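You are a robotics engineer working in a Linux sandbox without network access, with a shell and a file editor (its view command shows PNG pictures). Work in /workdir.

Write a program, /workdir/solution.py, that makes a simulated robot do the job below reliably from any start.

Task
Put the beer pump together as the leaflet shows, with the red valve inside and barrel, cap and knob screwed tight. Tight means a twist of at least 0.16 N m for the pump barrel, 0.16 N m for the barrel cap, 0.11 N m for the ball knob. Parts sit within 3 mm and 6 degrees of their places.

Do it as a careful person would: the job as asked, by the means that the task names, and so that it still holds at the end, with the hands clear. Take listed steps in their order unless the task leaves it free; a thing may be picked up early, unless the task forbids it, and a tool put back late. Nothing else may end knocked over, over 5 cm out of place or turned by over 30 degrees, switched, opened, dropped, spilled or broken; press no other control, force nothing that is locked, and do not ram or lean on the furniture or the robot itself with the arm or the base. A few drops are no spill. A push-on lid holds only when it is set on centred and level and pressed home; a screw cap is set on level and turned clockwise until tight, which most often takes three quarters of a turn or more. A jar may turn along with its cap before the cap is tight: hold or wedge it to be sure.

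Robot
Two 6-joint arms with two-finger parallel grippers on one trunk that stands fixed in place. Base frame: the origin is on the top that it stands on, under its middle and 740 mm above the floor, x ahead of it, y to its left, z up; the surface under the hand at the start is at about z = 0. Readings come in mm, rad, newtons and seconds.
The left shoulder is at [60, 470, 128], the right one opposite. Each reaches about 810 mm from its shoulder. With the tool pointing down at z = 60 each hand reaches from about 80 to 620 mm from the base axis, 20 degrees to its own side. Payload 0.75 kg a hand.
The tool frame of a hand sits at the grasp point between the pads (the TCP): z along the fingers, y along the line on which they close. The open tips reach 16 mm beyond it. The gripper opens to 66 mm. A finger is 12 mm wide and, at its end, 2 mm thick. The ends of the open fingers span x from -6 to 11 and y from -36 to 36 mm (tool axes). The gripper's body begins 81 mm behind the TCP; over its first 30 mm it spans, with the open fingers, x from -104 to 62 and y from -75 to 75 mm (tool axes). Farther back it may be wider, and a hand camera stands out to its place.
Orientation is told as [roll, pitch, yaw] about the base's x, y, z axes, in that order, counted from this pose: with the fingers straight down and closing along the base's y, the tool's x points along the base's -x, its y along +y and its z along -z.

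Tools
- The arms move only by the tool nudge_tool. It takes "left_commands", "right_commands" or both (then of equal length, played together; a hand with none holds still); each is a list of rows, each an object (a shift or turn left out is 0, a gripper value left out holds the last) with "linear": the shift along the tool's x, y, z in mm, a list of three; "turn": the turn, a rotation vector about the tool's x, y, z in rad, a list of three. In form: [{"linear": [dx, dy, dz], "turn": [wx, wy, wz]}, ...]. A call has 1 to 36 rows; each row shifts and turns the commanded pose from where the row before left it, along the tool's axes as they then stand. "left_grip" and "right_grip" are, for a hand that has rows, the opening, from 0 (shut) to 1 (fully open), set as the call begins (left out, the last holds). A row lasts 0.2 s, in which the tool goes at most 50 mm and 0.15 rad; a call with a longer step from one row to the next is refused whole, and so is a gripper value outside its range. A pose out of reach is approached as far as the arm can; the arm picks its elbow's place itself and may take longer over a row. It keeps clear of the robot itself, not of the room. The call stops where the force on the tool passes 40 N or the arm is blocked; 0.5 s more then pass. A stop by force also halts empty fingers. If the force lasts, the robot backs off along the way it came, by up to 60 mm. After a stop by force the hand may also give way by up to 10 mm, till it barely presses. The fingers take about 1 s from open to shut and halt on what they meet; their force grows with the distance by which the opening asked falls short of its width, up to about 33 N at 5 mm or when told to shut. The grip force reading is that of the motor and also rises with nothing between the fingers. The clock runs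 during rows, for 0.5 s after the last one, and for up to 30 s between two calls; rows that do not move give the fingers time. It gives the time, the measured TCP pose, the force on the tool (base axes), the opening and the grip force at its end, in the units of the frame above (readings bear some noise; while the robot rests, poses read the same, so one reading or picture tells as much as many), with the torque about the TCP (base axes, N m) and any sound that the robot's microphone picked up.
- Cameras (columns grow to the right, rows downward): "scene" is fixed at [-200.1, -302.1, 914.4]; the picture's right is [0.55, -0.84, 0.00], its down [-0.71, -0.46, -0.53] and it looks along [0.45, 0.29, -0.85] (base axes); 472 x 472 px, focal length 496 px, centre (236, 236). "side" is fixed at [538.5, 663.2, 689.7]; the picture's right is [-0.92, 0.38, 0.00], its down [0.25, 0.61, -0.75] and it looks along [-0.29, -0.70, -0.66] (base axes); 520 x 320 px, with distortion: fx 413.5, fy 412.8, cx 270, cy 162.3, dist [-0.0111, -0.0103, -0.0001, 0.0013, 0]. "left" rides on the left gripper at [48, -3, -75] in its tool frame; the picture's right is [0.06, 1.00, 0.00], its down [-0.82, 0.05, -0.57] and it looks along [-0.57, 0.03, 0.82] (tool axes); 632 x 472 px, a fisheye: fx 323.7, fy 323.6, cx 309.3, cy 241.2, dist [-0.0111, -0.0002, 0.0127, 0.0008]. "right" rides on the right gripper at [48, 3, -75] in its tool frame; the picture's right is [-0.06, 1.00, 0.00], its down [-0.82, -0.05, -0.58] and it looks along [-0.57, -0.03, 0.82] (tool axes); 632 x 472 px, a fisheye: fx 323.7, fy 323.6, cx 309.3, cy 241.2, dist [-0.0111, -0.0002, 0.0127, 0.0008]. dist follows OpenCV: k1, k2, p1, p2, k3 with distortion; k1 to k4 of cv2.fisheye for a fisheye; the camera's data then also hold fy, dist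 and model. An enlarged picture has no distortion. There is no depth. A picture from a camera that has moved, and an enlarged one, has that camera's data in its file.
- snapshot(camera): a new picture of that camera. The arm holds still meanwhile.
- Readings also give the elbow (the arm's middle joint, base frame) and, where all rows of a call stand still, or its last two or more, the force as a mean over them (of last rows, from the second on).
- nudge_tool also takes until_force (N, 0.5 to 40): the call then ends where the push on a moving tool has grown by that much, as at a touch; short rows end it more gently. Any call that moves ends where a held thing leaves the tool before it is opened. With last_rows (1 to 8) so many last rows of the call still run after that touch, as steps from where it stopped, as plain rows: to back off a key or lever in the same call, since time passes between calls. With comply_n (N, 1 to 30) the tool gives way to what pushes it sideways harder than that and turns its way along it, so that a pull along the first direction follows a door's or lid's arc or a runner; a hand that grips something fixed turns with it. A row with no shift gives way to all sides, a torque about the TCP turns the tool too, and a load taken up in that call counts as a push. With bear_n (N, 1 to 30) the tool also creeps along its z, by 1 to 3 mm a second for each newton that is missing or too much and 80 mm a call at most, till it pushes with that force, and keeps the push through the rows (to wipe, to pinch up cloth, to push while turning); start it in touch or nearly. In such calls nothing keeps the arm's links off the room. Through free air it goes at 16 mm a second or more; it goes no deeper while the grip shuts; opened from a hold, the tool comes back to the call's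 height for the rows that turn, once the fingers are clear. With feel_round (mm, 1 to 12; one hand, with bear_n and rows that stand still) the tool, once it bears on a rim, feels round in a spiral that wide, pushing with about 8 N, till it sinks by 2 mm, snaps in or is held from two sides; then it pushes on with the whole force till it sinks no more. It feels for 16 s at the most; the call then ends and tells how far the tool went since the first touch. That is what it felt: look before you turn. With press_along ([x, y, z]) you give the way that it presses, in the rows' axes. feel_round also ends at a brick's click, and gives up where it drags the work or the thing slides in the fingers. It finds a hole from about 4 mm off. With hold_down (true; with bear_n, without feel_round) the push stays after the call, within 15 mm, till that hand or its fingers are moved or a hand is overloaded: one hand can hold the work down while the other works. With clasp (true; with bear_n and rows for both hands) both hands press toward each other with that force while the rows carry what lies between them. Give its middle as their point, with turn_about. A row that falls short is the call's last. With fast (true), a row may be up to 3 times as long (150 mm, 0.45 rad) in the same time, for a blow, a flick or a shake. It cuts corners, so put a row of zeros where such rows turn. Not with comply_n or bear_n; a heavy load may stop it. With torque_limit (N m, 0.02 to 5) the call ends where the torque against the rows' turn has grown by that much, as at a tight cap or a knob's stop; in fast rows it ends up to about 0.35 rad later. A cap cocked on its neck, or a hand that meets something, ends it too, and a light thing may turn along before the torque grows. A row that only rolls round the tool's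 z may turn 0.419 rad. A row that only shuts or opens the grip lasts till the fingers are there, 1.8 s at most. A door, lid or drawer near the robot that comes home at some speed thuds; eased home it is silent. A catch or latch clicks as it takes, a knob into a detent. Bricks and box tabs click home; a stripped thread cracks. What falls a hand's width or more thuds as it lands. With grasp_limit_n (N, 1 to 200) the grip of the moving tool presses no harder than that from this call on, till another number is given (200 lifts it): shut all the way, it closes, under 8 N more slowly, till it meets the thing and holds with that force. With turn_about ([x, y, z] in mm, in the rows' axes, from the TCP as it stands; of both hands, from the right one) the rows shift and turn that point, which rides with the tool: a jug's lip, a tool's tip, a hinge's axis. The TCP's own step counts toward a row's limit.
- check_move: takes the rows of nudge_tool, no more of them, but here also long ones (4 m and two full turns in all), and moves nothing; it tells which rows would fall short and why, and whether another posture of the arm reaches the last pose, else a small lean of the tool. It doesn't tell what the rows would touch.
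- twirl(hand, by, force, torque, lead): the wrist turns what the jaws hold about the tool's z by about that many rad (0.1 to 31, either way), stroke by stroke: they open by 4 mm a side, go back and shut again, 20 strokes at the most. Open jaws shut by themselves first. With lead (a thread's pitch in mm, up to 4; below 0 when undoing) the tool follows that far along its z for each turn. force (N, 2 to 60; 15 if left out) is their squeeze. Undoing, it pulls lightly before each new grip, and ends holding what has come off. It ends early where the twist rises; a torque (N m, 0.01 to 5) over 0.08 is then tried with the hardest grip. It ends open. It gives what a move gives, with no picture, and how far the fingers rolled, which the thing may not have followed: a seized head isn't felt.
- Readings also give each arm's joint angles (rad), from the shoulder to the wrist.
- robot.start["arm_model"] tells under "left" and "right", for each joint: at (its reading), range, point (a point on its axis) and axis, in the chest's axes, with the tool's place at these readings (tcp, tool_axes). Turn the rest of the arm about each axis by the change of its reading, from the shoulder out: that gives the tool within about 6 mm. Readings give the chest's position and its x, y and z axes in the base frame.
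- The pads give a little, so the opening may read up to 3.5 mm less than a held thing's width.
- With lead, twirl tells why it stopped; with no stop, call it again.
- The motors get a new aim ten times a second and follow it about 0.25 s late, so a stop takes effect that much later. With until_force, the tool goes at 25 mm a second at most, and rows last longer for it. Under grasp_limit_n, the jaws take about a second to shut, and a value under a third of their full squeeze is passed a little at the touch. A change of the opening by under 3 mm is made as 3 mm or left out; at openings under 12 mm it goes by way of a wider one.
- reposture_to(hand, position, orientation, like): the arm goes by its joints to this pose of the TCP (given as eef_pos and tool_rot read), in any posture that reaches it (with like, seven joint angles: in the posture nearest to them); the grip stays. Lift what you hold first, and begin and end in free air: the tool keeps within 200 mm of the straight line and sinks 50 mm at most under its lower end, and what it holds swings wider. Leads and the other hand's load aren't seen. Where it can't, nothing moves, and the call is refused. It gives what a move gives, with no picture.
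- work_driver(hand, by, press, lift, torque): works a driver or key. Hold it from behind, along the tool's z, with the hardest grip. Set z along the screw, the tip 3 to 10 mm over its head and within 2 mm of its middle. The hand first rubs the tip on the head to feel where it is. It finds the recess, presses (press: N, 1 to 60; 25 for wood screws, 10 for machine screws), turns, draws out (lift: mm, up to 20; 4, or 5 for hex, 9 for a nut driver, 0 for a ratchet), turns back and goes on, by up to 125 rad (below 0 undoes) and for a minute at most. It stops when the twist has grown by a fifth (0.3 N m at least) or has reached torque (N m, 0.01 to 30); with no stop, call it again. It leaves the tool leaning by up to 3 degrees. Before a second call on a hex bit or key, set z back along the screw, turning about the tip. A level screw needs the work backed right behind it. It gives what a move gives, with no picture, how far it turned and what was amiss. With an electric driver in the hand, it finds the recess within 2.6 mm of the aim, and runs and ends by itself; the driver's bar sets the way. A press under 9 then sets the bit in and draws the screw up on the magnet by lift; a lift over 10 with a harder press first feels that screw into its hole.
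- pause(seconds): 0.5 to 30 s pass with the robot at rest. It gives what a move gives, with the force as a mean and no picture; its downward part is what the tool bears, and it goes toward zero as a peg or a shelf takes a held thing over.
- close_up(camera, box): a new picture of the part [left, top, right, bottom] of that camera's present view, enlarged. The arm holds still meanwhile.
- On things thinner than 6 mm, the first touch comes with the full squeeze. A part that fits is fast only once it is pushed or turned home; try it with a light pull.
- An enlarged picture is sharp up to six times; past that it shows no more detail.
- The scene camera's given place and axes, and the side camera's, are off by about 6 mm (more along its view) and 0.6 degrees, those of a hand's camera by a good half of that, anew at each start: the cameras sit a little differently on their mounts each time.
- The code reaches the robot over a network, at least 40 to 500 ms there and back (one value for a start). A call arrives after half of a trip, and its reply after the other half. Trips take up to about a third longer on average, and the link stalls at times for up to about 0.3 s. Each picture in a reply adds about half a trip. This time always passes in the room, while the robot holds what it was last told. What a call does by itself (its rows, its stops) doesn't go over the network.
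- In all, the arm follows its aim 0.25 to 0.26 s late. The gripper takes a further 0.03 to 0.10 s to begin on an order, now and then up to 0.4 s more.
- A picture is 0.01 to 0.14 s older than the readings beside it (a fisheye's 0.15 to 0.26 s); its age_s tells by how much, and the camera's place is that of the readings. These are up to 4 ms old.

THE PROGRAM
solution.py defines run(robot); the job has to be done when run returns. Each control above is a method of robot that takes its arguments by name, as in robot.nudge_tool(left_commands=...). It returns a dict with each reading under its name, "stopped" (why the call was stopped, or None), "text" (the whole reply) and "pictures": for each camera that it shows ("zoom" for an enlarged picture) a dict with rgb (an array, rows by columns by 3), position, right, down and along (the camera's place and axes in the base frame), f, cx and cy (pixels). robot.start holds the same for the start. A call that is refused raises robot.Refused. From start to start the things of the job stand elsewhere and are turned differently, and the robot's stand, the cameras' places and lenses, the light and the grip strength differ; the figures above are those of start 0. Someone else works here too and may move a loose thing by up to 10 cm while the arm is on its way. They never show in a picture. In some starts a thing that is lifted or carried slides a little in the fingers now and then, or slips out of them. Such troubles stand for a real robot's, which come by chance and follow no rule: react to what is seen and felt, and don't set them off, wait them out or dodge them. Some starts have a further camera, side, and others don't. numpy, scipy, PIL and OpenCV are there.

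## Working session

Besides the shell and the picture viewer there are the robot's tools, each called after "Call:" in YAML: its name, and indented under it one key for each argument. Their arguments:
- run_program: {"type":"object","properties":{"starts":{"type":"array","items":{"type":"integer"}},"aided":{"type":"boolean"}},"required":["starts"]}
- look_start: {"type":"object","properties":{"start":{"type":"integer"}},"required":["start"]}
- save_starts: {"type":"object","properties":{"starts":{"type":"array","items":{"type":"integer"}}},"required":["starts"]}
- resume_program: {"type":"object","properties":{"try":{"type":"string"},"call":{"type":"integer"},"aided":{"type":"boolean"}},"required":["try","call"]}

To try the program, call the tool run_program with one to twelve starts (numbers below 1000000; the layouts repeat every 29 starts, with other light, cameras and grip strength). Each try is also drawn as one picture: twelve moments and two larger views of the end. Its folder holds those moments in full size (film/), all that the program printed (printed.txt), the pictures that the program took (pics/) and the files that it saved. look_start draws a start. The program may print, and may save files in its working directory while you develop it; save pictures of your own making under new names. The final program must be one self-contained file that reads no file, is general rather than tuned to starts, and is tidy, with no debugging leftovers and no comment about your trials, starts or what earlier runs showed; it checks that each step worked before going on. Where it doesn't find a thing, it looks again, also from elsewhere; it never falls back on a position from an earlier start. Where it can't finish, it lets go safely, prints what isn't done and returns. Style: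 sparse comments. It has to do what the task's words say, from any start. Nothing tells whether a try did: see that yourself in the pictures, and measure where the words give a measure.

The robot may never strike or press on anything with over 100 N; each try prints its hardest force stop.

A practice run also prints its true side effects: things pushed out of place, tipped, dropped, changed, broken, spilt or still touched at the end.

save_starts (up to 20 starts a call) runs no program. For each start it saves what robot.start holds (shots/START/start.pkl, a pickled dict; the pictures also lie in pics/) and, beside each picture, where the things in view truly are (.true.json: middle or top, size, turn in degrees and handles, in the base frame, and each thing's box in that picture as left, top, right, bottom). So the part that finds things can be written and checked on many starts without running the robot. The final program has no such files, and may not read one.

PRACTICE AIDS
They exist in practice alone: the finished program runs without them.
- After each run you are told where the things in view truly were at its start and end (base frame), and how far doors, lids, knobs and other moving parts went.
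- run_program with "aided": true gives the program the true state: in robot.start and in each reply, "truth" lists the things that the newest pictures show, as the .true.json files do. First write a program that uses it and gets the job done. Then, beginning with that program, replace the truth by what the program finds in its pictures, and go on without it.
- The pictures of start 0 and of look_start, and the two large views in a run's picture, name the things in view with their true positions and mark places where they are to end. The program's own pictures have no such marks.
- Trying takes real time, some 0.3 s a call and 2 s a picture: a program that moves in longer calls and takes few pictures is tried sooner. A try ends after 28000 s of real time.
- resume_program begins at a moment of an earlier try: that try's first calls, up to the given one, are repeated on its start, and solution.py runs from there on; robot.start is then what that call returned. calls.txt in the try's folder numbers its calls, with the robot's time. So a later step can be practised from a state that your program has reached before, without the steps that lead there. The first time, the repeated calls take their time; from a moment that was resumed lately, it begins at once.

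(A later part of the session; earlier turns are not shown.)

```bash
cd /workdir; ls; wc -l src/*.py exp/*.py; cat build.sh; cat src/a_kin.py src/b_fit.py
```

```text
__pycache__
build.sh
dev.py
exp
pics
runs
sheet.py
shots
show.py
solution.py
src
start0
v
  165 src/a_kin.py
  298 src/b_fit.py
   88 src/c_shapes.py
  367 src/d_arm.py
   81 src/e_world.py
  208 src/g_handling.py
   99 exp/aid.py
   67 exp/base.py
   19 exp/e1.py
   34 exp/e2.py
   23 exp/e3.py
   37 exp/e4.py
   21 exp/e5.py
   24 exp/e6.py
   20 exp/e7.py
   33 exp/e8.py
   26 exp/e9.py
   11 exp/shapes0.py
   27 exp/shapes1.py
   46 exp/w.py
 1694 total
#!/bin/bash
cd /workdir; cat src/*.py "$@" > solution.py; python -m py_compile solution.py
"""Assembles the beer pump: valve, barrel, plunger, cap and knob, in the leaflet's order."""
import cv2
import numpy as np
from scipy.optimize import least_squares
from scipy.spatial.transform import Rotation


class Trouble(Exception):
    """A step didn't work out; the caller may look again and retry."""


# ---------------------------------------------------------------- geometry

UP = np.array([0.0, 0.0, 1.0])
DOWNWARD = np.diag([-1.0, 1.0, -1.0])


def vec(*a):
    return np.array(a, float)


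def norm(v):
    return float(np.linalg.norm(v))


def unit(v):
    v = np.asarray(v, float)
    return v / (np.linalg.norm(v, axis=-1, keepdims=True) + 1e-12)


def rot(v):
    return cv2.Rodrigues(np.asarray(v, float))[0]


def rotvec(R):
    return Rotation.from_matrix(R).as_rotvec()


def heading(a):
    return vec(np.cos(a), np.sin(a), 0.0)


def bearing(v):
    return float(np.arctan2(v[1], v[0]))


def wrap(a):
    return (a + np.pi) % (2 * np.pi) - np.pi


def angle(a, b):
    return float(np.arccos(np.clip(unit(a) @ unit(b), -1, 1)))


def swing(a, b):
    """The smallest rotation that takes direction a to direction b."""
    a, b = unit(a), unit(b)
    c = np.cross(a, b)
    if norm(c) < 1e-9 and a @ b < 0:
        return rot(np.pi * unit(np.cross(a, vec(1, 0, 0) if abs(a[2]) > 0.5 else UP)))
    return rot(unit(c) * np.arctan2(norm(c), a @ b))


class Pose:
    def __init__(self, p=(0, 0, 0), R=None):
        self.p = np.array(p, float)
        self.R = np.eye(3) if R is None else np.array(R, float)

    def __matmul__(self, o):
        return Pose(self.p + self.R @ o.p, self.R @ o.R)

    def __call__(self, x):
        return np.asarray(x, float) @ self.R.T + self.p

    def inv(self):
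        return Pose(-self.R.T @ self.p, self.R.T)

    def moved(self, d):
        return Pose(self.p + d, self.R)

    def at(self, height):
        return self.p + height * self.R[:, 2]

    @property
    def z(self):
        return self.R[:, 2]


def nudged(pose, d):
    return Pose(pose.p + d[:3], rot(d[3:]) @ pose.R)


def offset(pose, base):
    return np.r_[pose.p - base.p, rotvec(pose.R @ base.R.T)]


def tool_axes(yaw, lean=0.0):
    """Fingers down, the camera looking toward yaw; lean tips the fingers toward yaw as well."""
    return rot(UP * yaw) @ rot([0, -lean, 0]) @ DOWNWARD


# ---------------------------------------------------------------- an arm's joints

SIDE = {"left": 1.0, "right": -1.0}
UPPER, FORE, HAND, CRANK = 305.85, 300.0, 199.7, 0.1958
Q_LOW = vec(-3.05, -1.81, 0.04, -3.05, 0.25, -3.05)
Q_HIGH = vec(3.05, 1.22, 3.10, 3.05, 2.19, 3.05)


def shoulder(hand):
    return vec(60.0, 470.0 * SIDE[hand], 128.0)


def about(axis, a):
    R = np.zeros(np.shape(a) + (3, 3))
    i, j = (axis + 1) % 3, (axis + 2) % 3
    R[..., axis, axis] = 1
    R[..., i, i] = R[..., j, j] = np.cos(a)
    R[..., j, i] = np.sin(a)
    R[..., i, j] = -np.sin(a)
    return R


def chain(hand, q):
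    """For one posture or many: the tool's place and axes, the elbow, the wrist and the joints' axes."""
    s = -SIDE[hand]
    R0 = about(2, s * q[..., 0])
    elbow = shoulder(hand) + UPPER * (R0 @ about(1, q[..., 1] + CRANK))[..., 2]
    R1 = R0 @ about(1, q[..., 1] + q[..., 2]) @ about(2, s * q[..., 3])
    wrist = elbow + FORE * R1[..., 2]
    R = R1 @ about(1, q[..., 4]) @ about(2, s * q[..., 5])
    axes = np.stack([s * R0[..., 2], R0[..., 1], R0[..., 1], s * R1[..., 2], R1[..., 1], s * R[..., 2]], -2)
    return wrist + HAND * R[..., 2], R, elbow, wrist, axes


def forward(hand, q):
    return Pose(*chain(hand, np.asarray(q, float))[:2])


def gravity(hand, q):
    """Roughly the torque of the arm's weight about each joint (N m)."""
    p, R, elbow, wrist, axes = chain(hand, q)
    masses = ((1.0, elbow, 2), (0.9, wrist, 3), (0.7, p + R @ vec(-15, 0, -100), 6))
    origins = np.stack([p * 0 + shoulder(hand)] * 2 + [elbow] + [wrist] * 3, -2)
    return sum(-9.81e-3 * m * np.cross(axes, x[..., None, :] - origins)[..., 2] * (np.arange(6) < n)
               for m, x, n in masses)


def inverse(hand, p, R, flipped=False):
    """The elbow-up posture for one pose or many; NaN where the arm is too short."""
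    s, f = -SIDE[hand], -1 if flipped else 1
    x, y, z = np.moveaxis(p - HAND * R[..., 2] - shoulder(hand), -1, 0)
    d = np.sqrt(x * x + y * y + z * z)
    d = np.where((d > 100) & (d < UPPER + FORE - 0.2), d, np.nan)
    head, dip = np.arctan2(y, x), np.arctan2(np.hypot(x, y), z)
    a = dip - np.arccos((UPPER ** 2 + d * d - FORE ** 2) / (2 * UPPER * d))
    b = dip + np.arccos((FORE ** 2 + d * d - UPPER ** 2) / (2 * FORE * d))
    M = about(1, -b) @ about(2, -head) @ R
    return np.stack([s * head, a - CRANK, b - a + CRANK, s * np.arctan2(f * M[..., 1, 2], f * M[..., 0, 2]),
                     f * np.arccos(np.clip(M[..., 2, 2], -1, 1)), s * np.arctan2(f * M[..., 2, 1], -f * M[..., 2, 0])], -1)


def leeway(q):
    """How far a posture is from the joints' limits and from a stretched elbow (rad)."""
    return np.nan_to_num(np.minimum(np.minimum(q - Q_LOW, Q_HIGH - q).min(-1), (q[..., 2] - 0.33) / 2), nan=-1.0)

# ---------------------------------------------------------------- pictures

class View:
    """A picture with its lens; `at` is the camera's pose in the frame that things are fitted in."""

    def __init__(self, pic, at=None):
        self.rgb = pic["rgb"]
        self.h, self.w = self.rgb.shape[:2]
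        self.f = float(pic["f"])
        self.scale = vec(self.f, pic.get("fy", self.f))
        self.centre = vec(pic["cx"], pic["cy"]) - 0.5
        self.model, self.dist = pic.get("model"), pic.get("dist")
        self.told = Pose(pic["position"], rot(rotvec(np.c_[pic["right"], pic["down"], pic["along"]])))
        self.at = at or self.told
        self.hidden = np.zeros((self.h, self.w), np.uint8)
        self._tones = None

    def lens(self, x):
        if self.model == "fisheye":
            r = np.hypot(x[..., 0], x[..., 1]) + 1e-9
            t = np.minimum(np.arctan2(r, x[..., 2]), 1.6)
            k, s = self.dist, t * t
            u = x[..., :2] * (t * (1 + s * (k[0] + s * (k[1] + s * (k[2] + s * k[3])))) / r)[..., None]
        else:
            u = x[..., :2] / np.maximum(x[..., 2:], 1.0)
            if self.model:
                s = np.minimum((u * u).sum(-1, keepdims=True), 1.0)
                u = u * (1 + s * (self.dist[0] + s * self.dist[1]))
        return u * self.scale + self.centre

    def project(self, X):
        return self.lens((np.asarray(X, float) - self.at.p) @ self.at.R)

    def ray(self, px):
        u = (np.asarray(px, float) - self.centre) / self.scale
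        if self.model == "fisheye":
            d = t = np.linalg.norm(u, axis=-1, keepdims=True) + 1e-9
            for _ in range(5):
                s, k = t * t, self.dist
                t = d / (1 + s * (k[0] + s * (k[1] + s * (k[2] + s * k[3]))))
            return np.concatenate([u * np.sin(t) / d, np.cos(t)], -1) @ self.at.R.T
        return unit(np.concatenate([u, np.ones_like(u[..., :1])], -1)) @ self.at.R.T

    def on_level(self, px, z):
        d = self.ray(px)
        return self.at.p + d * (z - self.at.p[2]) / np.minimum(d[..., 2:], -1e-3)

    def shows(self, px, margin=2):
        ok = (px[..., 0] >= margin) & (px[..., 0] < self.w - 1 - margin)
        ok &= (px[..., 1] >= margin) & (px[..., 1] < self.h - 1 - margin)
        i = np.where(ok[..., None], np.round(px), 0).astype(int)
        return ok & (self.hidden[i[..., 1], i[..., 0]] == 0)

    @property
    def tones(self):
        """Per pixel: darkness, redness against greenness, and paleness."""
        if self._tones is None:
            c = cv2.GaussianBlur(self.rgb.astype(np.float32), (0, 0), 0.9)
            r, g, b = c[..., 0], c[..., 1], c[..., 2]
            level = float(np.percentile(c.mean(2), 80)) + 10
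            self._tones = np.dstack([-c.mean(2) / level, (r - g) / level * 1.5, (b - 0.6 * r) / level * 1.8])
        return self._tones


def sample(img, px):
    px = np.asarray(px, np.float32)
    flat = px.reshape(-1, 2)
    pad = -len(flat) % 500
    flat = np.concatenate([flat, np.zeros((pad + 500, 2), np.float32)]).reshape(-1, 500, 2)
    out = cv2.remap(img, flat, None, cv2.INTER_LINEAR, borderMode=cv2.BORDER_REPLICATE)
    return out.reshape((-1,) + img.shape[2:])[:px.size // 2].reshape(px.shape[:-1] + img.shape[2:])


# ---------------------------------------------------------------- shapes

AIR, METAL, WHITE, RED, GREEN, BLACK = range(6)


class Shape:
    """A solid made of turned pieces, rods, balls and rounded bars, and the edges that it shows."""

    def __init__(self):
        self.solids, self.rings, self.rods, self.balls = [], [], [], []

    def turned(self, stuff, outline, bore=0.0, rings=None, sides=True):
        o = np.array(outline, float)
        zs = o[:, 1] + 1e-4 * np.arange(len(o))

        def inside(X, e):
            r, z = np.hypot(X[..., 0], X[..., 1]), X[..., 2]
            reach = np.minimum(np.interp(z - e, zs, o[:, 0]), np.interp(z + e, zs, o[:, 0]))
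            return (z > zs[0] + e) & (z < zs[-1] - e) & (r < reach - e) & (r > (bore + e if bore else -1))
        wide = o[:, 0].max()
        self.solids.append((stuff, inside, vec(-wide, -wide, zs[0]), vec(wide, wide, zs[-1])))
        self.rings += [(r, z, False) for r, z in (o if rings is None else o[list(rings)])]
        if sides:
            self.rods += [(vec(0, 0, a[1]), vec(0, 0, b[1]), a[0], b[0]) for a, b in zip(o, o[1:]) if b[1] - a[1] > 2.5]
        return self

    def crease(self, *rings):
        self.rings += [(r, z, True) for r, z in rings]
        return self

    def rod(self, stuff, a, b, ra, rb, edges=True):
        a, b = vec(*a), vec(*b)

        def inside(X, e):
            t = np.clip((X - a) @ (b - a) / ((b - a) @ (b - a)), 0, 1)
            return np.linalg.norm(X - a - t[..., None] * (b - a), axis=-1) < ra + (rb - ra) * t - e
        self.solids.append((stuff, inside, np.minimum(a - ra, b - rb), np.maximum(a + ra, b + rb)))
        if edges:
            self.rods.append((a, b, ra, rb))
        return self

    def ball(self, stuff, c, r):
        c = vec(*c)
        self.solids.append((stuff, lambda X, e: np.linalg.norm(X - c, axis=-1) < r - e, c - r, c + r))
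        self.balls.append((c, r))
        return self

    def bar(self, stuff, c, half, r):
        c, core = vec(*c), vec(*half) - r
        self.solids.append((stuff, lambda X, e: np.linalg.norm(np.maximum(np.abs(X - c) - core, 0), axis=-1) < r - e,
                            c - half, c + half))
        for k in range(3):
            for s in ((1, 1), (1, -1), (-1, 1), (-1, -1)):
                self.rods.append((c + core * np.insert(s, k, -1), c + core * np.insert(s, k, 1), r, r))
        return self

    def outline(self, eye, counts=None):
        """Candidate edge points as seen from eye: places, tangents and whether each is a crease."""
        X, T, C = [], [], []
        for r, z, crease in self.rings:
            a = np.linspace(0, 2 * np.pi, 48, endpoint=False)
            X.append(np.c_[r * np.cos(a), r * np.sin(a), np.full(48, z)])
            T.append(np.c_[-np.sin(a), np.cos(a), np.zeros(48)])
            C.append(np.full(48, crease))
        counts = counts or [int(np.clip(norm(b - a) / 2.5, 2, 24)) for a, b, _, _ in self.rods]
        for (a, b, ra, rb), n in zip(self.rods, counts):
            u = unit(b - a)
            along = (eye - a) @ u
            e1 = eye - a - along * u
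            d = norm(e1) + 1e-6
            e1, c = e1 / d, np.clip((ra + (rb - ra) * along / norm(b - a)) / d, -1, 1)
            t = ((np.arange(n) + 0.5) / n)[:, None]
            for s in (1, -1):
                w = c * e1 + s * np.sqrt(1 - c * c) * np.cross(u, e1) if abs(c) < 1 else np.zeros(3)
                X.append(a + ra * w + t * (b - a + (rb - ra) * w))
                T.append(np.tile(unit(b - a + (rb - ra) * w), (n, 1)))
                C.append(np.zeros(n, bool))
        for c, r in self.balls:
            d = norm(eye - c)
            F = swing(UP, eye - c)
            n = int(np.clip(4 * r, 16, 64))
            a = np.linspace(0, 2 * np.pi, n, endpoint=False)
            k = r * np.sqrt(max(1 - (r / d) ** 2, 0))
            X.append(c + np.c_[k * np.cos(a), k * np.sin(a), np.full(n, r * r / d)] @ F.T)
            T.append(np.c_[-np.sin(a), np.cos(a), np.zeros(n)] @ F.T)
            C.append(np.zeros(n, bool))
        return np.concatenate(X), np.concatenate(T), np.concatenate(C)

    def first_hit(self, X, toward, steps, e):
        stuff = np.zeros((len(X), len(steps)), np.uint8)
        slope = 1 / np.where(np.abs(toward) < 1e-9, 1e-9, toward)
        for s, inside, low, high in self.solids:
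            a, b = (low - X) * slope, (high - X) * slope
            i, k = np.nonzero((steps > np.minimum(a, b).max(1)[:, None]) & (steps < np.maximum(a, b).min(1)[:, None]))
            hit = inside(X[i] + steps[k, None] * toward[i], e)
            stuff[i[hit], k[hit]] = s
        return stuff[np.arange(len(X)), np.argmax(stuff > 0, 1)]

    def edges(self, eye):
        """The visible edges: index, place, sideways direction, and the stuff on either side."""
        X, T, C = self.outline(eye)
        toward = unit(eye - X)
        far = np.r_[np.arange(120, 24, -4.0), np.arange(24, 4, -1.0), np.arange(4, -0.1, -0.5)]
        i = np.nonzero((self.first_hit(X, toward, far, 0.2) == AIR) & (np.abs((T * toward).sum(1)) < 0.97))[0]
        N = unit(np.cross(T[i], toward[i]))
        both = np.r_[far, -far[-2::-1]]
        plus, minus = (self.first_hit(X[i] + s * 0.6 * N, toward[i], both, 0.0) for s in (1, -1))
        use = (plus != minus) | C[i]
        return i[use], X[i][use], N[use], plus[use], minus[use]


def contrast(plus, minus):
    """For each edge, the mix of tones that rises across it; all zero where the way isn't known."""
    out = np.zeros((len(plus), 3))
    top, s = np.maximum(plus, minus), np.where(plus > minus, 1.0, -1.0)
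    for stuff, channel, sign in ((BLACK, 0, 1), (GREEN, 1, -1), (RED, 1, 1), (WHITE, 2, 1)):
        m = (top == stuff) & (plus != minus)
        out[m, channel] = sign * s[m]
    return out


class Sight:
    """The edges of one shape in one view."""

    def __init__(self, view, shape, pose):
        self.view = view
        self.index, self.X, self.N, plus, minus = shape.edges(pose.inv()(view.at.p))
        self.mix = contrast(plus, minus)
        self.known = self.mix.any(1)
        self.stuff = np.maximum(plus, minus)
        self.place(pose)

    def place(self, pose):
        self.px = self.view.project(pose(self.X))
        d = self.view.project(pose(self.X + 0.1 * self.N)) - self.px
        self.n = unit(d)
        self.per_mm = float(np.median(np.linalg.norm(d, axis=1))) * 10 if len(d) else 1.0

    def strength(self, px, gap=1.0):
        """How well each edge shows if it lies at px (edges, places, 2)."""
        n = self.n[:, None] * gap
        d = sample(self.view.tones, px + n) - sample(self.view.tones, px - n)
        s = np.where(self.known[:, None], (d * self.mix[:, None]).sum(2), 0.7 * np.linalg.norm(d, axis=2))
        return np.where(self.view.shows(px), s, 0)

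    def best_shift(self, reach):
        """The shift in the picture, up to reach pixels, that lays the edges best."""
        best, step = np.zeros(2), max(reach / 12, 1.0)
        while True:
            g = np.arange(-reach, reach + 0.1, step)
            S = best + np.stack(np.meshgrid(g, g), -1).reshape(-1, 2)
            s = self.strength(self.px[:, None] + S, max(step, 1.0))
            best = S[np.argmax((np.clip(s, -0.1, 0.3) * np.where(self.known, 1, 0.4)[:, None]).sum(0))]
            if step <= 1.5:
                return best
            reach, step = 1.5 * step, max(step / 3, 1.0)

    def search(self, reach):
        """Each edge's offset along its normal, and the weight that it earns."""
        step = 0.5 if reach < 8 else 1.0
        t = np.arange(-np.ceil(reach) - 1, np.ceil(reach) + 1.1, step)
        s = self.strength(self.px[:, None] + t[None, :, None] * self.n[:, None])
        peak = (s[:, 1:-1] >= s[:, :-2]) & (s[:, 1:-1] > s[:, 2:])
        k = np.argmax(np.where(peak, s[:, 1:-1], -1) * np.exp(-0.7 * (t[1:-1] / reach) ** 2), 1) + 1
        i = np.arange(len(k))
        a, b, c = s[i, k - 1], s[i, k], s[i, k + 1]
        off = t[k] + step * np.clip(0.5 * (a - c) / np.minimum(a - 2 * b + c, -1e-6), -0.5, 0.5)
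        self.seen = self.view.shows(self.px, 3)
        weight = np.clip((b - 0.025) / 0.06, 0, 1) * peak[i, k - 1] * self.seen
        return off, weight * np.where(self.known, 1.0, 0.5)


class Fit:
    """A fitted pose, its information matrix (shift, turn about its origin) and how well it shows."""

    def __init__(self, pose, info, share, count):
        self.pose, self.info, self.share, self.count = pose, info, share, count


def fit(views, shape, pose, loose, reach=3.0, shift=0.0, prior=None):
    """Lays the shape's edges on those of the views. loose: spreads about the prior pose (or a covariance)."""
    loose = np.asarray(loose, float)
    hold = np.diag(1 / loose ** 2) if loose.ndim == 1 else np.linalg.inv(loose)
    prior = prior or pose
    sights = [Sight(v, shape, pose) for v in views]
    plan = [1, 1, 0.7, 0.5, 0.35, 0.25, 0.15, 0.1, 0.1]
    info = np.zeros((6, 6))
    for it, part in enumerate(([None] if shift else []) + plan):
        if it in (1, 3, 6):
            sights = [Sight(v, shape, pose) for v in views]
        rows = []
        for s in sights:
            if len(s.X) == 0:
                continue
            s.place(pose)
            if part is None:
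                off, w, r = s.n @ s.best_shift(shift * s.per_mm), s.view.shows(s.px) * 1.0, 6.0
            else:
                r = max(reach * part * s.per_mm, 2.0)
                off, w = s.search(r)
            eps = (0.05, 0.05, 0.05, 5e-4, 5e-4, 5e-4)
            J = np.stack([((s.view.project(nudged(pose, e * np.eye(6)[k])(s.X)) - s.px) * s.n).sum(1) / e
                          for k, e in enumerate(eps)], 1)
            rows.append((s, J, off, w, r))
        if not rows:
            return Fit(pose, info, 0.0, 0)
        d = np.zeros(6)
        for _ in range(5):
            info, b = np.zeros((6, 6)), -hold @ offset(pose, prior)
            for s, J, off, w, r in rows:
                k = w / (1 + ((off - J @ d) / (0.35 * r)) ** 2) / (1.2 + 0.25 * r + 0.12 * s.per_mm) ** 2
                info += J.T @ (J * k[:, None])
                b += J.T @ (k * off)
            d = np.linalg.solve(info + hold, b)
        pose = nudged(pose, d)
    good = total = 0.0
    for s, J, off, w, r in rows:
        worth = s.seen * np.where(s.known, 1.0, 0.3)
        good += (worth * (w > 0.2) * (np.abs(off - J @ d) < 1.0 + 0.12 * s.per_mm)).sum()
        total += worth.sum()
    out = Fit(pose, info, good / max(total, 1), good)
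    out.sights = sights
    return out
```

```bash
cd /workdir; cat src/c_shapes.py src/d_arm.py
```

```text
# ---------------------------------------------------------------- the parts, z along the pump's axis

def body_shape():
    s = Shape()
    s.turned(METAL, [(29, 12), (21.5, 21), (21.5, 63), (24, 63), (24, 72)], rings=[], sides=False).crease((24, 71.8))
    s.turned(METAL, [(15, 72), (15, 83), (14.2, 84)], bore=7, rings=[], sides=False).crease((14.2, 84), (7.3, 83.6))
    s.turned(BLACK, [(34, 0), (34, 9), (29, 12)])
    for k in (1, -1):
        s.bar(BLACK, (0, k * 44, 34), (7.9, 24, 10), 5.1)
    for a, b in (((-20, 0, 54), (-55, 0, 54)), ((-55, 0, 54), (-63, 0, 46)), ((-63, 0, 46), (-63, 0, 33))):
        s.rod(METAL, a, b, 5, 5, edges=False)
    return s.rod(BLACK, (-47.1, 0, 60), (-50.6, 0, 77), 3.1, 5.2).ball(BLACK, (-50.6, 0, 77), 5.2)



def valve_shape():
    s = Shape().turned(RED, [(5.9, 0), (6.7, 0.8), (6.7, 13)], rings=[0, 1])
    return s.turned(RED, [(10.5, 13), (10.5, 22), (9.6, 23)]).crease((3.5, 23))


def barrel_shape():
    s = Shape().turned(METAL, [(22.1, 0.7), (22.1, 18.6)], bore=15.5).turned(METAL, [(18.5, 18.6), (18.5, 43.5)], rings=[])
    s.turned(GREEN, [(18.9, 43.5), (18.9, 95.3)]).turned(METAL, [(18.5, 95.3), (18.5, 118)], rings=[])
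    return s.turned(METAL, [(18.2, 118), (18.2, 129.3)], bore=16, rings=[1])


def plunger_shape():
    s = Shape().turned(WHITE, [(13.5, 0), (15.4, 2), (15.4, 5.3)]).turned(BLACK, [(15.4, 5.3), (15.4, 8.1)], rings=[])
    return s.turned(WHITE, [(15.4, 8.1), (15.4, 12.9)]).turned(METAL, [(4, 12.9), (4, 175.5)], rings=[1])


def cap_shape():
    s = Shape().turned(BLACK, [(24.1, 0), (24.1, 12.5), (23.8, 16.6), (22.7, 18)], rings=[0, 2, 3])
    return s.turned(BLACK, [(8.5, 18), (8.5, 22.8)], rings=[1]).crease((8.5, 22.8), (4.5, 22.8))


def knob_shape():
    return Shape().turned(BLACK, [(11.4, 0), (11.8, 16)], rings=[0]).ball(BLACK, (0, 0, 27.2), 17.7)


class Part:
    """A piece of the pump. Its frame has its origin at the lower end, z pointing up the pump's axis.

    rests: the ways it can lie, as (tilt of its axis, height of its origin).
    holds: where to grip it, as (height on its axis, width, how far beyond the TCP); the first is for fitting it.
    """

    def __init__(self, name, shape, length, balls, rests, holds):
        self.name, self.shape, self.length, self.rests, self.holds = name, shape, length, rests, holds
        self.balls = np.array(balls, float)
        self.pose = None

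    def placed(self, pose=None):
        return np.c_[(pose or self.pose)(self.balls[:, :3]), self.balls[:, 3]]

    def middle(self, pose=None):
        return (pose or self.pose).at(self.length / 2)

    def resting(self, rest, spot, yaw):
        """Its pose when it lies in that way with its middle over the spot."""
        R = about(2, yaw) @ about(1, rest[0])
        return Pose(np.r_[spot[:2] - R[:2, 2] * self.length / 2, rest[1]], R)

    def rest_of(self, pose):
        return min(self.rests, key=lambda rest: abs(rest[0] - angle(pose.z, UP)))


def column(low, high, radius, count):
    return [(0, 0, z, radius) for z in np.linspace(low, high, count)]


def make_parts():
    wings = [(0, s * y, 34, 13) for y in (31, 45, 58) for s in (1, -1)]
    tap = [(-36, 0, 54, 9), (-58, 0, 48, 13), (-63, 0, 36, 8), (-50, 0, 73, 11), (27, 0, 52, 8)]
    rim = [(*(13 * heading(a)[:2]), 10, 14) for a in np.arange(6) * np.pi / 3]
    return (Part("pump body", body_shape(), 84, [(0, 0, 4, 36), (0, 0, 36, 26), (0, 0, 64, 27)] + wings + tap,
                 [(0, 0)], [(67, 48, 3)]),
            Part("check valve", valve_shape(), 23, [(0, 0, 6, 9), (0, 0, 16, 12.5)],
                 [(0, 0), (np.pi, 23), (1.28, 6.4), (np.pi / 2, 10.5)], [(18, 21, 11), (17, 21, 9)]),
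            Part("pump barrel", barrel_shape(), 130, [(0, 0, 12, 25)] + column(34, 117, 22, 6),
                 [(0, 0), (1.6, 22.6), (np.pi, 130)], [(108, 37, 0), (75, 38, 2), (55, 38, 2)]),
            Part("pump plunger", plunger_shape(), 176, [(0, 0, 7, 17)] + column(24, 172, 7, 15),
                 [(0, 0), (1.64, 16.2)], [(140, 8, 0), (100, 8, 10), (60, 8, 8)]),
            Part("barrel cap", cap_shape(), 23, [(0, 0, 12, 13)] + rim,
                 [(0, 0), (np.pi, 23), (np.pi / 2, 24)], [(9, 48, 8), (9, 48, 4)]),
            Part("ball knob", knob_shape(), 45, [(0, 0, 27.2, 18), (0, 0, 8, 14)],
                 [(0, 0), (1.36, 11.6)], [(27.2, 35, 2), (27.2, 35, 5)]))

# ---------------------------------------------------------------- the arms

MOUNT = {"left": Pose([48, -3, -74.5], rot([-0.4905, -0.4612, 1.4597])),
         "right": Pose([48, 3, -74.5], rot([-0.4687, -0.4979, 1.5745]))}
# What may differ between the readings and the true arm: joint zeros, give under weight, camera mount, foot.
ERROR_SPREAD = vec(0.025, 0.02, 0.02, 0.06, 0.045, 0.045, 0.001, 0.0015, 0.01, 0.01,
                   2.5, 2.5, 2.5, 0.005, 0.005, 0.005, 2.5, 2.5, 1.5, 0.002, 0.002)
FRICTION = vec(4.9, 8.5, 7.0, 2.0, 3.0, 5.0) * 1e-3
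SAG = vec(0, 2.3, 2.4, 0, 0, 0) * 1e-3
OPENING = 66.0


def true_joints(hand, errors, q):
    return q + errors[:6] + np.r_[0, errors[6:10], 0] * gravity(hand, q)


def foot(hand, errors):
    R = rot(np.r_[errors[19:21], 0])
    return Pose(shoulder(hand) - R @ shoulder(hand) + errors[16:19], R)


def true_cameras(hand, errors, q):
    p, R = chain(hand, true_joints(hand, errors, q))[:2]
    F, M = foot(hand, errors), nudged(MOUNT[hand], errors[10:16])
    return F(p + R @ M.p), F.R @ R @ M.R


def hand_balls(width):
    """Balls (x, y, z, radius in the tool frame) that cover a hand; the first ten are the fingers."""
    finger = [(2, 3, 9, 6), (2, 6, -4, 9), (2, 10, -21, 13), (0, 16, -44, 19), (0, 15, -68, 20)]
    return np.array([(x, s * (width / 2 + y), z, r) for x, y, z, r in finger for s in (1, -1)]
                    + [(x, y, -100, 22) for x in (-18, 18) for y in (-56, -19, 19, 56)]
                    + [(48, 0, -80, 17), (-48, 0, -115, 26), (-82, 0, -108, 31), (0, 0, -150, 42), (0, 0, -200, 48)])


def finger_corners(width, s):
    y = width / 2
    return np.array([(x, s * (y + dy), z) for x, dy, z in FINGER])


FINGER = [(-4, -1.5, 18), (8.5, -1.5, 18), (-4, 4, 18), (8.5, 4, 18), (-13, -1.5, -8), (13, -1.5, -8),
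          (-17, -1.5, -82), (19, -1.5, -82), (-17, 42, -46), (19, 42, -46), (-17, 42, -82), (19, 42, -82)]


class Arm:
    def __init__(self, job, hand):
        self.job, self.hand = job, hand
        self.errors = np.zeros(len(ERROR_SPREAD))
        self.slack = np.zeros(6)
        self.held = None
        self.update(job.start)
        self.resync()

    def update(self, reply):
        h = self.hand
        R = Rotation.from_euler("xyz", reply[h + "_tool_rot"]).as_matrix() @ DOWNWARD
        self.read = Pose(reply[h + "_eef_pos"], R)
        self.q = self.joints_of(self.read, np.delete(reply[h + "_joint angles"], 2))
        self.width = float(reply[h + "_grip_width"])
        self.force = vec(*reply.get(h + "_mean force", reply[h + "_ft_force"]))

    def joints_of(self, read, near):
        q = inverse(self.hand, read.p, read.R, near[4] < 0)
        return q if np.abs(q - near).max() < 0.15 else np.array(near, float)

    def resync(self):
        self.aim_q = self.q - SAG * gravity(self.hand, self.q)
        self.aim = forward(self.hand, self.aim_q)
        self.slack[:] = 0

    def pose_at(self, q):
        return foot(self.hand, self.errors) @ forward(self.hand, true_joints(self.hand, self.errors, q))

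    @property
    def pose(self):
        return self.pose_at(self.q)

    @property
    def mount(self):
        return nudged(MOUNT[self.hand], self.errors[10:16])

    def postures(self, poses):
        """The joint readings at which the tool truly has each of these poses."""
        back = foot(self.hand, self.errors).inv()
        t = inverse(self.hand, back([pose.p for pose in poses]), back.R @ np.array([pose.R for pose in poses]))
        q = 2 * t - true_joints(self.hand, self.errors, t)
        return q + t - true_joints(self.hand, self.errors, q)

    def solve(self, pose, margin=0.05):
        q = self.postures([pose])[0]
        return q if leeway(q) > margin else None

    def balls(self, Q, width=None, load=True, slim=0.0):
        """Balls that cover the arm and its load, at each of these postures; slim thins the fingertips."""
        p, R, elbow, wrist, _ = chain(self.hand, true_joints(self.hand, self.errors, np.atleast_2d(Q)))
        B = hand_balls(self.width if width is None else width)
        B[:4, 3] -= slim
        if self.held and load:
            B = np.r_[B, self.held.part.placed(self.held.pose)]
        links = [wrist + t * (elbow - wrist) for t in (0.15, 0.3, 0.47, 0.64, 0.82, 1)]
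        links += [elbow + t * (shoulder(self.hand) - elbow) for t in (0.2, 0.4, 0.6)]
        X = np.concatenate([p[:, None] + B[:, :3] @ R.transpose(0, 2, 1), np.stack(links, 1)], 1)
        return foot(self.hand, self.errors)(X), np.r_[B[:, 3], 50, 44, 32, 32, 34, 44, 38, 34, 34]

    def room(self, Q, skip=(), **how):
        """How far the arm stays from everything at each posture (mm)."""
        return self.job.clearance(self, *self.balls(Q, **how), skip)

    # ---- moving

    def command(self, poses, grip=None, **options):
        rows, at = [], self.aim
        for pose in poses:
            d = at.inv() @ pose
            rows.append({"linear": d.p.tolist(), "turn": rotvec(d.R).tolist()})
            at = pose
        options[self.hand + "_commands"] = rows
        if grip is not None:
            options[self.hand + "_grip"] = float(np.clip(grip / OPENING, 0, 1))
        reply = self.job.call("nudge_tool", **options)
        self.aim = at
        self.aim_q = self.joints_of(at, self.q)
        if reply["stopped"] or norm(at.p - self.read.p) > 60:
            self.resync()
        return reply

    def aims(self, path, step, ease):
        """Rows for a path of postures, each led by as much as friction and weight hold the joints back."""
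        path = np.array([self.q] + list(path))
        P, R = chain(self.hand, path)[:2]
        cost = np.maximum(np.linalg.norm(np.diff(P, axis=0), axis=1) / step, np.abs(np.diff(path, axis=0)).max(1) / 0.22)
        turn = np.linalg.norm(Rotation.from_matrix(R[1:] @ R[:-1].transpose(0, 2, 1)).as_rotvec(), axis=1)
        length = np.r_[0, np.cumsum(np.maximum(cost, turn / min(0.115, step / 200)) + 1e-9)]
        pace = np.ones(int(np.ceil(length[-1] + (1.0 if ease and length[-1] > 0.6 else 0))))
        if ease and len(pace) > 1:
            pace[[0, -1]] = 0.5
        marks = np.cumsum(pace) / pace.sum() * length[-1]
        Q = np.stack([np.interp(marks, length, path[:, j]) for j in range(6)], 1)
        out, joint, lead = [], self.q.copy(), np.zeros(6)
        for q in Q:
            moving = np.abs(q - joint) > 0.0007
            lead = np.where(moving, np.sign(q - joint), lead)
            joint = np.where(moving, q, joint)
            out.append(q + FRICTION * lead - SAG * gravity(self.hand, q) + self.slack)
        poses, at = [], self.aim
        for q in out:
            d = offset(forward(self.hand, q), at)
            n = int(max(norm(d[:3]) / 48, norm(d[3:]) / 0.147)) + 1
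            poses += [nudged(at, d * (k + 1) / n) for k in range(n)]
            at = poses[-1]
        return poses, lead

    def follow(self, path, step=36.0, grip=None, ease=True, learn=True, **options):
        poses, lead = self.aims(path, step, ease)
        for k in range(0, len(poses), 36):
            reply = self.command(poses[k:k + 36], grip, **options)
            if reply["stopped"]:
                return reply
        miss = path[-1] - self.q
        if learn and np.abs(miss).max() > 0.06:
            self.resync()
        elif learn:
            self.slack += 0.55 * miss * np.abs(lead)
            if np.abs(self.slack).max() > 0.03:
                self.aim_q = self.aim_q - self.slack
                self.aim = forward(self.hand, self.aim_q)
                self.slack[:] = 0
        return reply

    def straight(self, a, b):
        d = offset(b, a)
        n = int(max(norm(d[:3]) / 8, norm(d[3:]) / 0.04)) + 1
        path = self.postures([nudged(a, d * (k + 1) / n) for k in range(n)])
        return list(path) if leeway(path).min() > 0.005 else None

    def line(self, pose, step=25.0, **options):
        path = self.straight(self.pose, pose)
        if path is None:
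            raise Trouble("the %s arm can't reach" % self.hand)
        return self.follow(path, step, **options)

    def settle(self, pose, tolerance=0.7, point=(0, 0, 0), tries=6):
        """Corrects until that point of the tool is in its place; height counts for less."""
        for k in range(tries + 1):
            self.job.rest()
            miss = (pose(point) - self.pose(point)) * (1, 1, 0.4)
            if norm(miss) < tolerance * (1 + 0.1 * k) and norm(offset(pose, self.pose)[3:]) < 0.02:
                return True
            if k < tries:
                self.line(pose, ease=False)
        return False

    def route(self, goal, skip=(), want=22.0):
        """A clear way through joint space, or None."""
        ends = self.room([self.q, goal], skip)

        def leg(a, b):
            return a + np.linspace(0, 1, int(np.abs(b - a).max() / 0.025) + 2)[:, None] * (b - a)

        def clear(a, b):
            Q = leg(a, b)
            need = np.minimum(want, np.minimum(ends[0] - 1.5 + 35 * np.abs(Q - self.q).max(1),
                                               ends[1] - 1.5 + 35 * np.abs(Q - goal).max(1)))
            return bool(np.all(self.room(Q, skip) >= need))

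        def raised(q, by):
            pose = self.pose_at(q)
            return self.solve(pose.moved(UP * by + 0.25 * by * (shoulder(self.hand) - pose.p) * (1, 1, 0) / 500))

        ways = [[self.q, goal]]
        for a, b in ((0, 60), (60, 0), (60, 60), (0, 140), (140, 0), (140, 140), (220, 0), (0, 220), (220, 220)):
            ways.append([self.q] + [raised(q, h) for q, h in ((self.q, a), (goal, b)) if h] + [goal])
        way = next((w for w in ways if all(q is not None for q in w) and all(map(clear, w, w[1:]))), None)
        way = way or self.search(goal, clear)
        return way and list(np.concatenate([leg(a, b)[1:] for a, b in zip(way, way[1:])]))

    def search(self, goal, clear):
        rng = self.job.rng
        low = np.maximum(np.minimum(self.q, goal) - vec(0.7, 0.9, 0.9, 0.6, 0.7, 1.0), Q_LOW + 0.1)
        high = np.minimum(np.maximum(self.q, goal) + vec(0.7, 0.4, 0.5, 0.6, 0.7, 1.0), Q_HIGH - 0.1)
        trees = [[[self.q]], [[goal]]]
        for k in range(900):
            grow, other = trees[k % 2], trees[1 - k % 2]
            to = rng.uniform(low, high)
            branch = min(grow, key=lambda w: norm(w[-1] - to))
            to = branch[-1] + (to - branch[-1]) * min(1, rng.uniform(0.1, 0.7) / norm(to - branch[-1]))
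            if leeway(to) < 0.05 or not clear(branch[-1], to):
                continue
            grow.append(branch + [to])
            near = min(other, key=lambda w: norm(w[-1] - to))
            if clear(to, near[-1]):
                way = grow[-1] + near[::-1] if k % 2 == 0 else near + grow[-1][::-1]
                short = [way.pop(0)]
                while way:
                    j = max(i for i in range(len(way)) if i == 0 or clear(short[-1], way[i]))
                    short.append(way[j])
                    way = way[j + 1:]
                return short
        return None

    def go(self, pose, skip=(), step=36.0, grip=None):
        goal = pose if isinstance(pose, np.ndarray) else self.solve(pose)
        if goal is None:
            raise Trouble("the %s arm can't reach" % self.hand)
        for _ in range(3):
            path = self.route(goal, skip) or self.route(goal, skip, 10.0)
            if not path:
                raise Trouble("the %s arm has no clear way" % self.hand)
            reply = self.follow(path, step, grip)
            self.check_hold()
            if not reply["stopped"] and np.abs(goal - self.q).max() < 0.05:
                return
        raise Trouble("the %s arm doesn't get there" % self.hand)

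    def check_hold(self):
        if self.held and self.width < 0.55 * self.held.width - 1:
            part, self.held = self.held.part, None
            part.pose = None
            raise Trouble("the %s slipped out of the fingers" % part.name)

    def grip(self, width, **options):
        opening = width > self.width
        self.command([self.aim], width, **options)
        if opening:
            self.job.rest()
            self.resync()

    # ---- looking

    def prepared(self, pic):
        view = View(pic)
        view.q = self.q = self.joints_of(view.told @ MOUNT[self.hand].inv(), self.q)
        view.arm = self
        view.at = self.pose_at(view.q) @ self.mount
        tool = view.at @ self.mount.inv()
        for s in (1, -1):
            cover(view, tool(finger_corners(self.width, s)))
        return view

    def snapshot(self):
        self.job.rest()
        return self.prepared(self.job.call("snapshot", camera=self.hand)["pictures"][self.hand])

    def lens_view(self, pose=None):
        """The plain picture's geometry with the tool at a pose, for planning a look."""
        return View(self.job.start["pictures"][self.hand], (pose or self.pose) @ self.mount)

    def close_up(self, points, spare):
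        self.job.rest()
        lens = self.lens_view()
        px = lens.project((np.atleast_2d(points)[:, None] + spare * np.r_[np.eye(3), -np.eye(3)]).reshape(-1, 3))
        size = vec(lens.w, lens.h)
        half = np.maximum((px.max(0) - px.min(0)) / 2, 35)
        middle = np.clip((px.max(0) + px.min(0)) / 2, 35, size - 35)
        box = np.r_[np.maximum(middle - half, 0), np.minimum(middle + half, size)]
        return self.prepared(self.job.call("close_up", camera=self.hand, box=[int(x) for x in box])["pictures"]["zoom"])


def cover(view, corners):
    """Marks as hidden what a convex thing with these corners covers."""
    i, j = np.triu_indices(len(corners), 1)
    t = np.linspace(0, 1, 9)[:, None, None]
    X = (corners[i] * t + corners[j] * (1 - t)).reshape(-1, 3)
    X = X[(X - view.at.p) @ view.at.z > 4]
    if len(X) > 2:
        hull = cv2.convexHull(np.clip(view.project(X), -2e4, 2e4).astype(np.int32))
        cv2.fillConvexPoly(view.hidden, hull, 1)


class Calibration:
    """Works out both arms' errors from their cameras' sights of the pump body standing on the table."""

    def __init__(self, arms):
        self.arms = list(arms)
        self.stands, self.sights = [], []

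    def new_stand(self, pose):
        self.stands.append(vec(pose.p[0], pose.p[1], bearing(pose.R[:, 0])))

    @property
    def body(self):
        x, y, yaw = self.stands[-1]
        return Pose([x, y, 0], about(2, yaw))

    def add(self, view, found):
        spread = np.linalg.inv(4 * found.info + 1e-9 * np.eye(6)) + np.diag(np.repeat([0.2, 0.001], 3) ** 2)
        weight = np.linalg.cholesky(np.linalg.inv(spread)).T
        self.sights.append((view.arm, view.q, len(self.stands) - 1, view.at.inv() @ found.pose, weight))
        return self.solve()

    def solve(self):
        n = len(ERROR_SPREAD)
        before = np.array(self.stands)

        def misses(x):
            stands = before + x[2 * n:].reshape(-1, 3) * (10, 10, 0.1)
            out = np.zeros((len(self.sights), 6))
            for k, arm in enumerate(self.arms):
                own = [i for i, s in enumerate(self.sights) if s[0] is arm]
                if own:
                    _, q, stand, seen, weight = zip(*(self.sights[i] for i in own))
                    p, R = true_cameras(arm.hand, x[k * n:k * n + n] * ERROR_SPREAD, np.array(q))
                    at = stands[list(stand)]
                    shift = p + np.einsum("nij,nj->ni", R, [s.p for s in seen]) - at * (1, 1, 0)
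                    turn = rotvec(R @ np.array([s.R for s in seen]) @ about(2, -at[:, 2]))
                    out[own] = np.einsum("nij,nj->ni", np.array(weight), np.c_[shift, turn])
            return out

        def residuals(x):
            m = misses(x)
            m = m / (1 + (m * m).sum(1, keepdims=True) / 60) ** 0.3
            # The tool's place is read nearly right in the middle of the work space.
            level = [(foot(a.hand, e) @ forward(a.hand, true_joints(a.hand, e, q))).p - forward(a.hand, q).p
                     for a, e, q in zip(self.arms, x[:2 * n].reshape(2, n) * ERROR_SPREAD, [MIDDLE] * 2)]
            return np.r_[m.ravel(), x[:2 * n], 0.1 * x[2 * n:], np.ravel(level) / 7]

        start = np.r_[np.concatenate([a.errors / ERROR_SPREAD for a in self.arms]), np.zeros(before.size)]
        x = least_squares(residuals, start, method="lm", max_nfev=15 * len(start)).x
        for k, arm in enumerate(self.arms):
            arm.errors = x[k * n:k * n + n] * ERROR_SPREAD
        self.stands = list(before + x[2 * n:].reshape(-1, 3) * (10, 10, 0.1))
        return np.linalg.norm(misses(x), axis=1)


MIDDLE = vec(1.0, 0.3, 1.4, 0.0, 1.45, 0.9)
```

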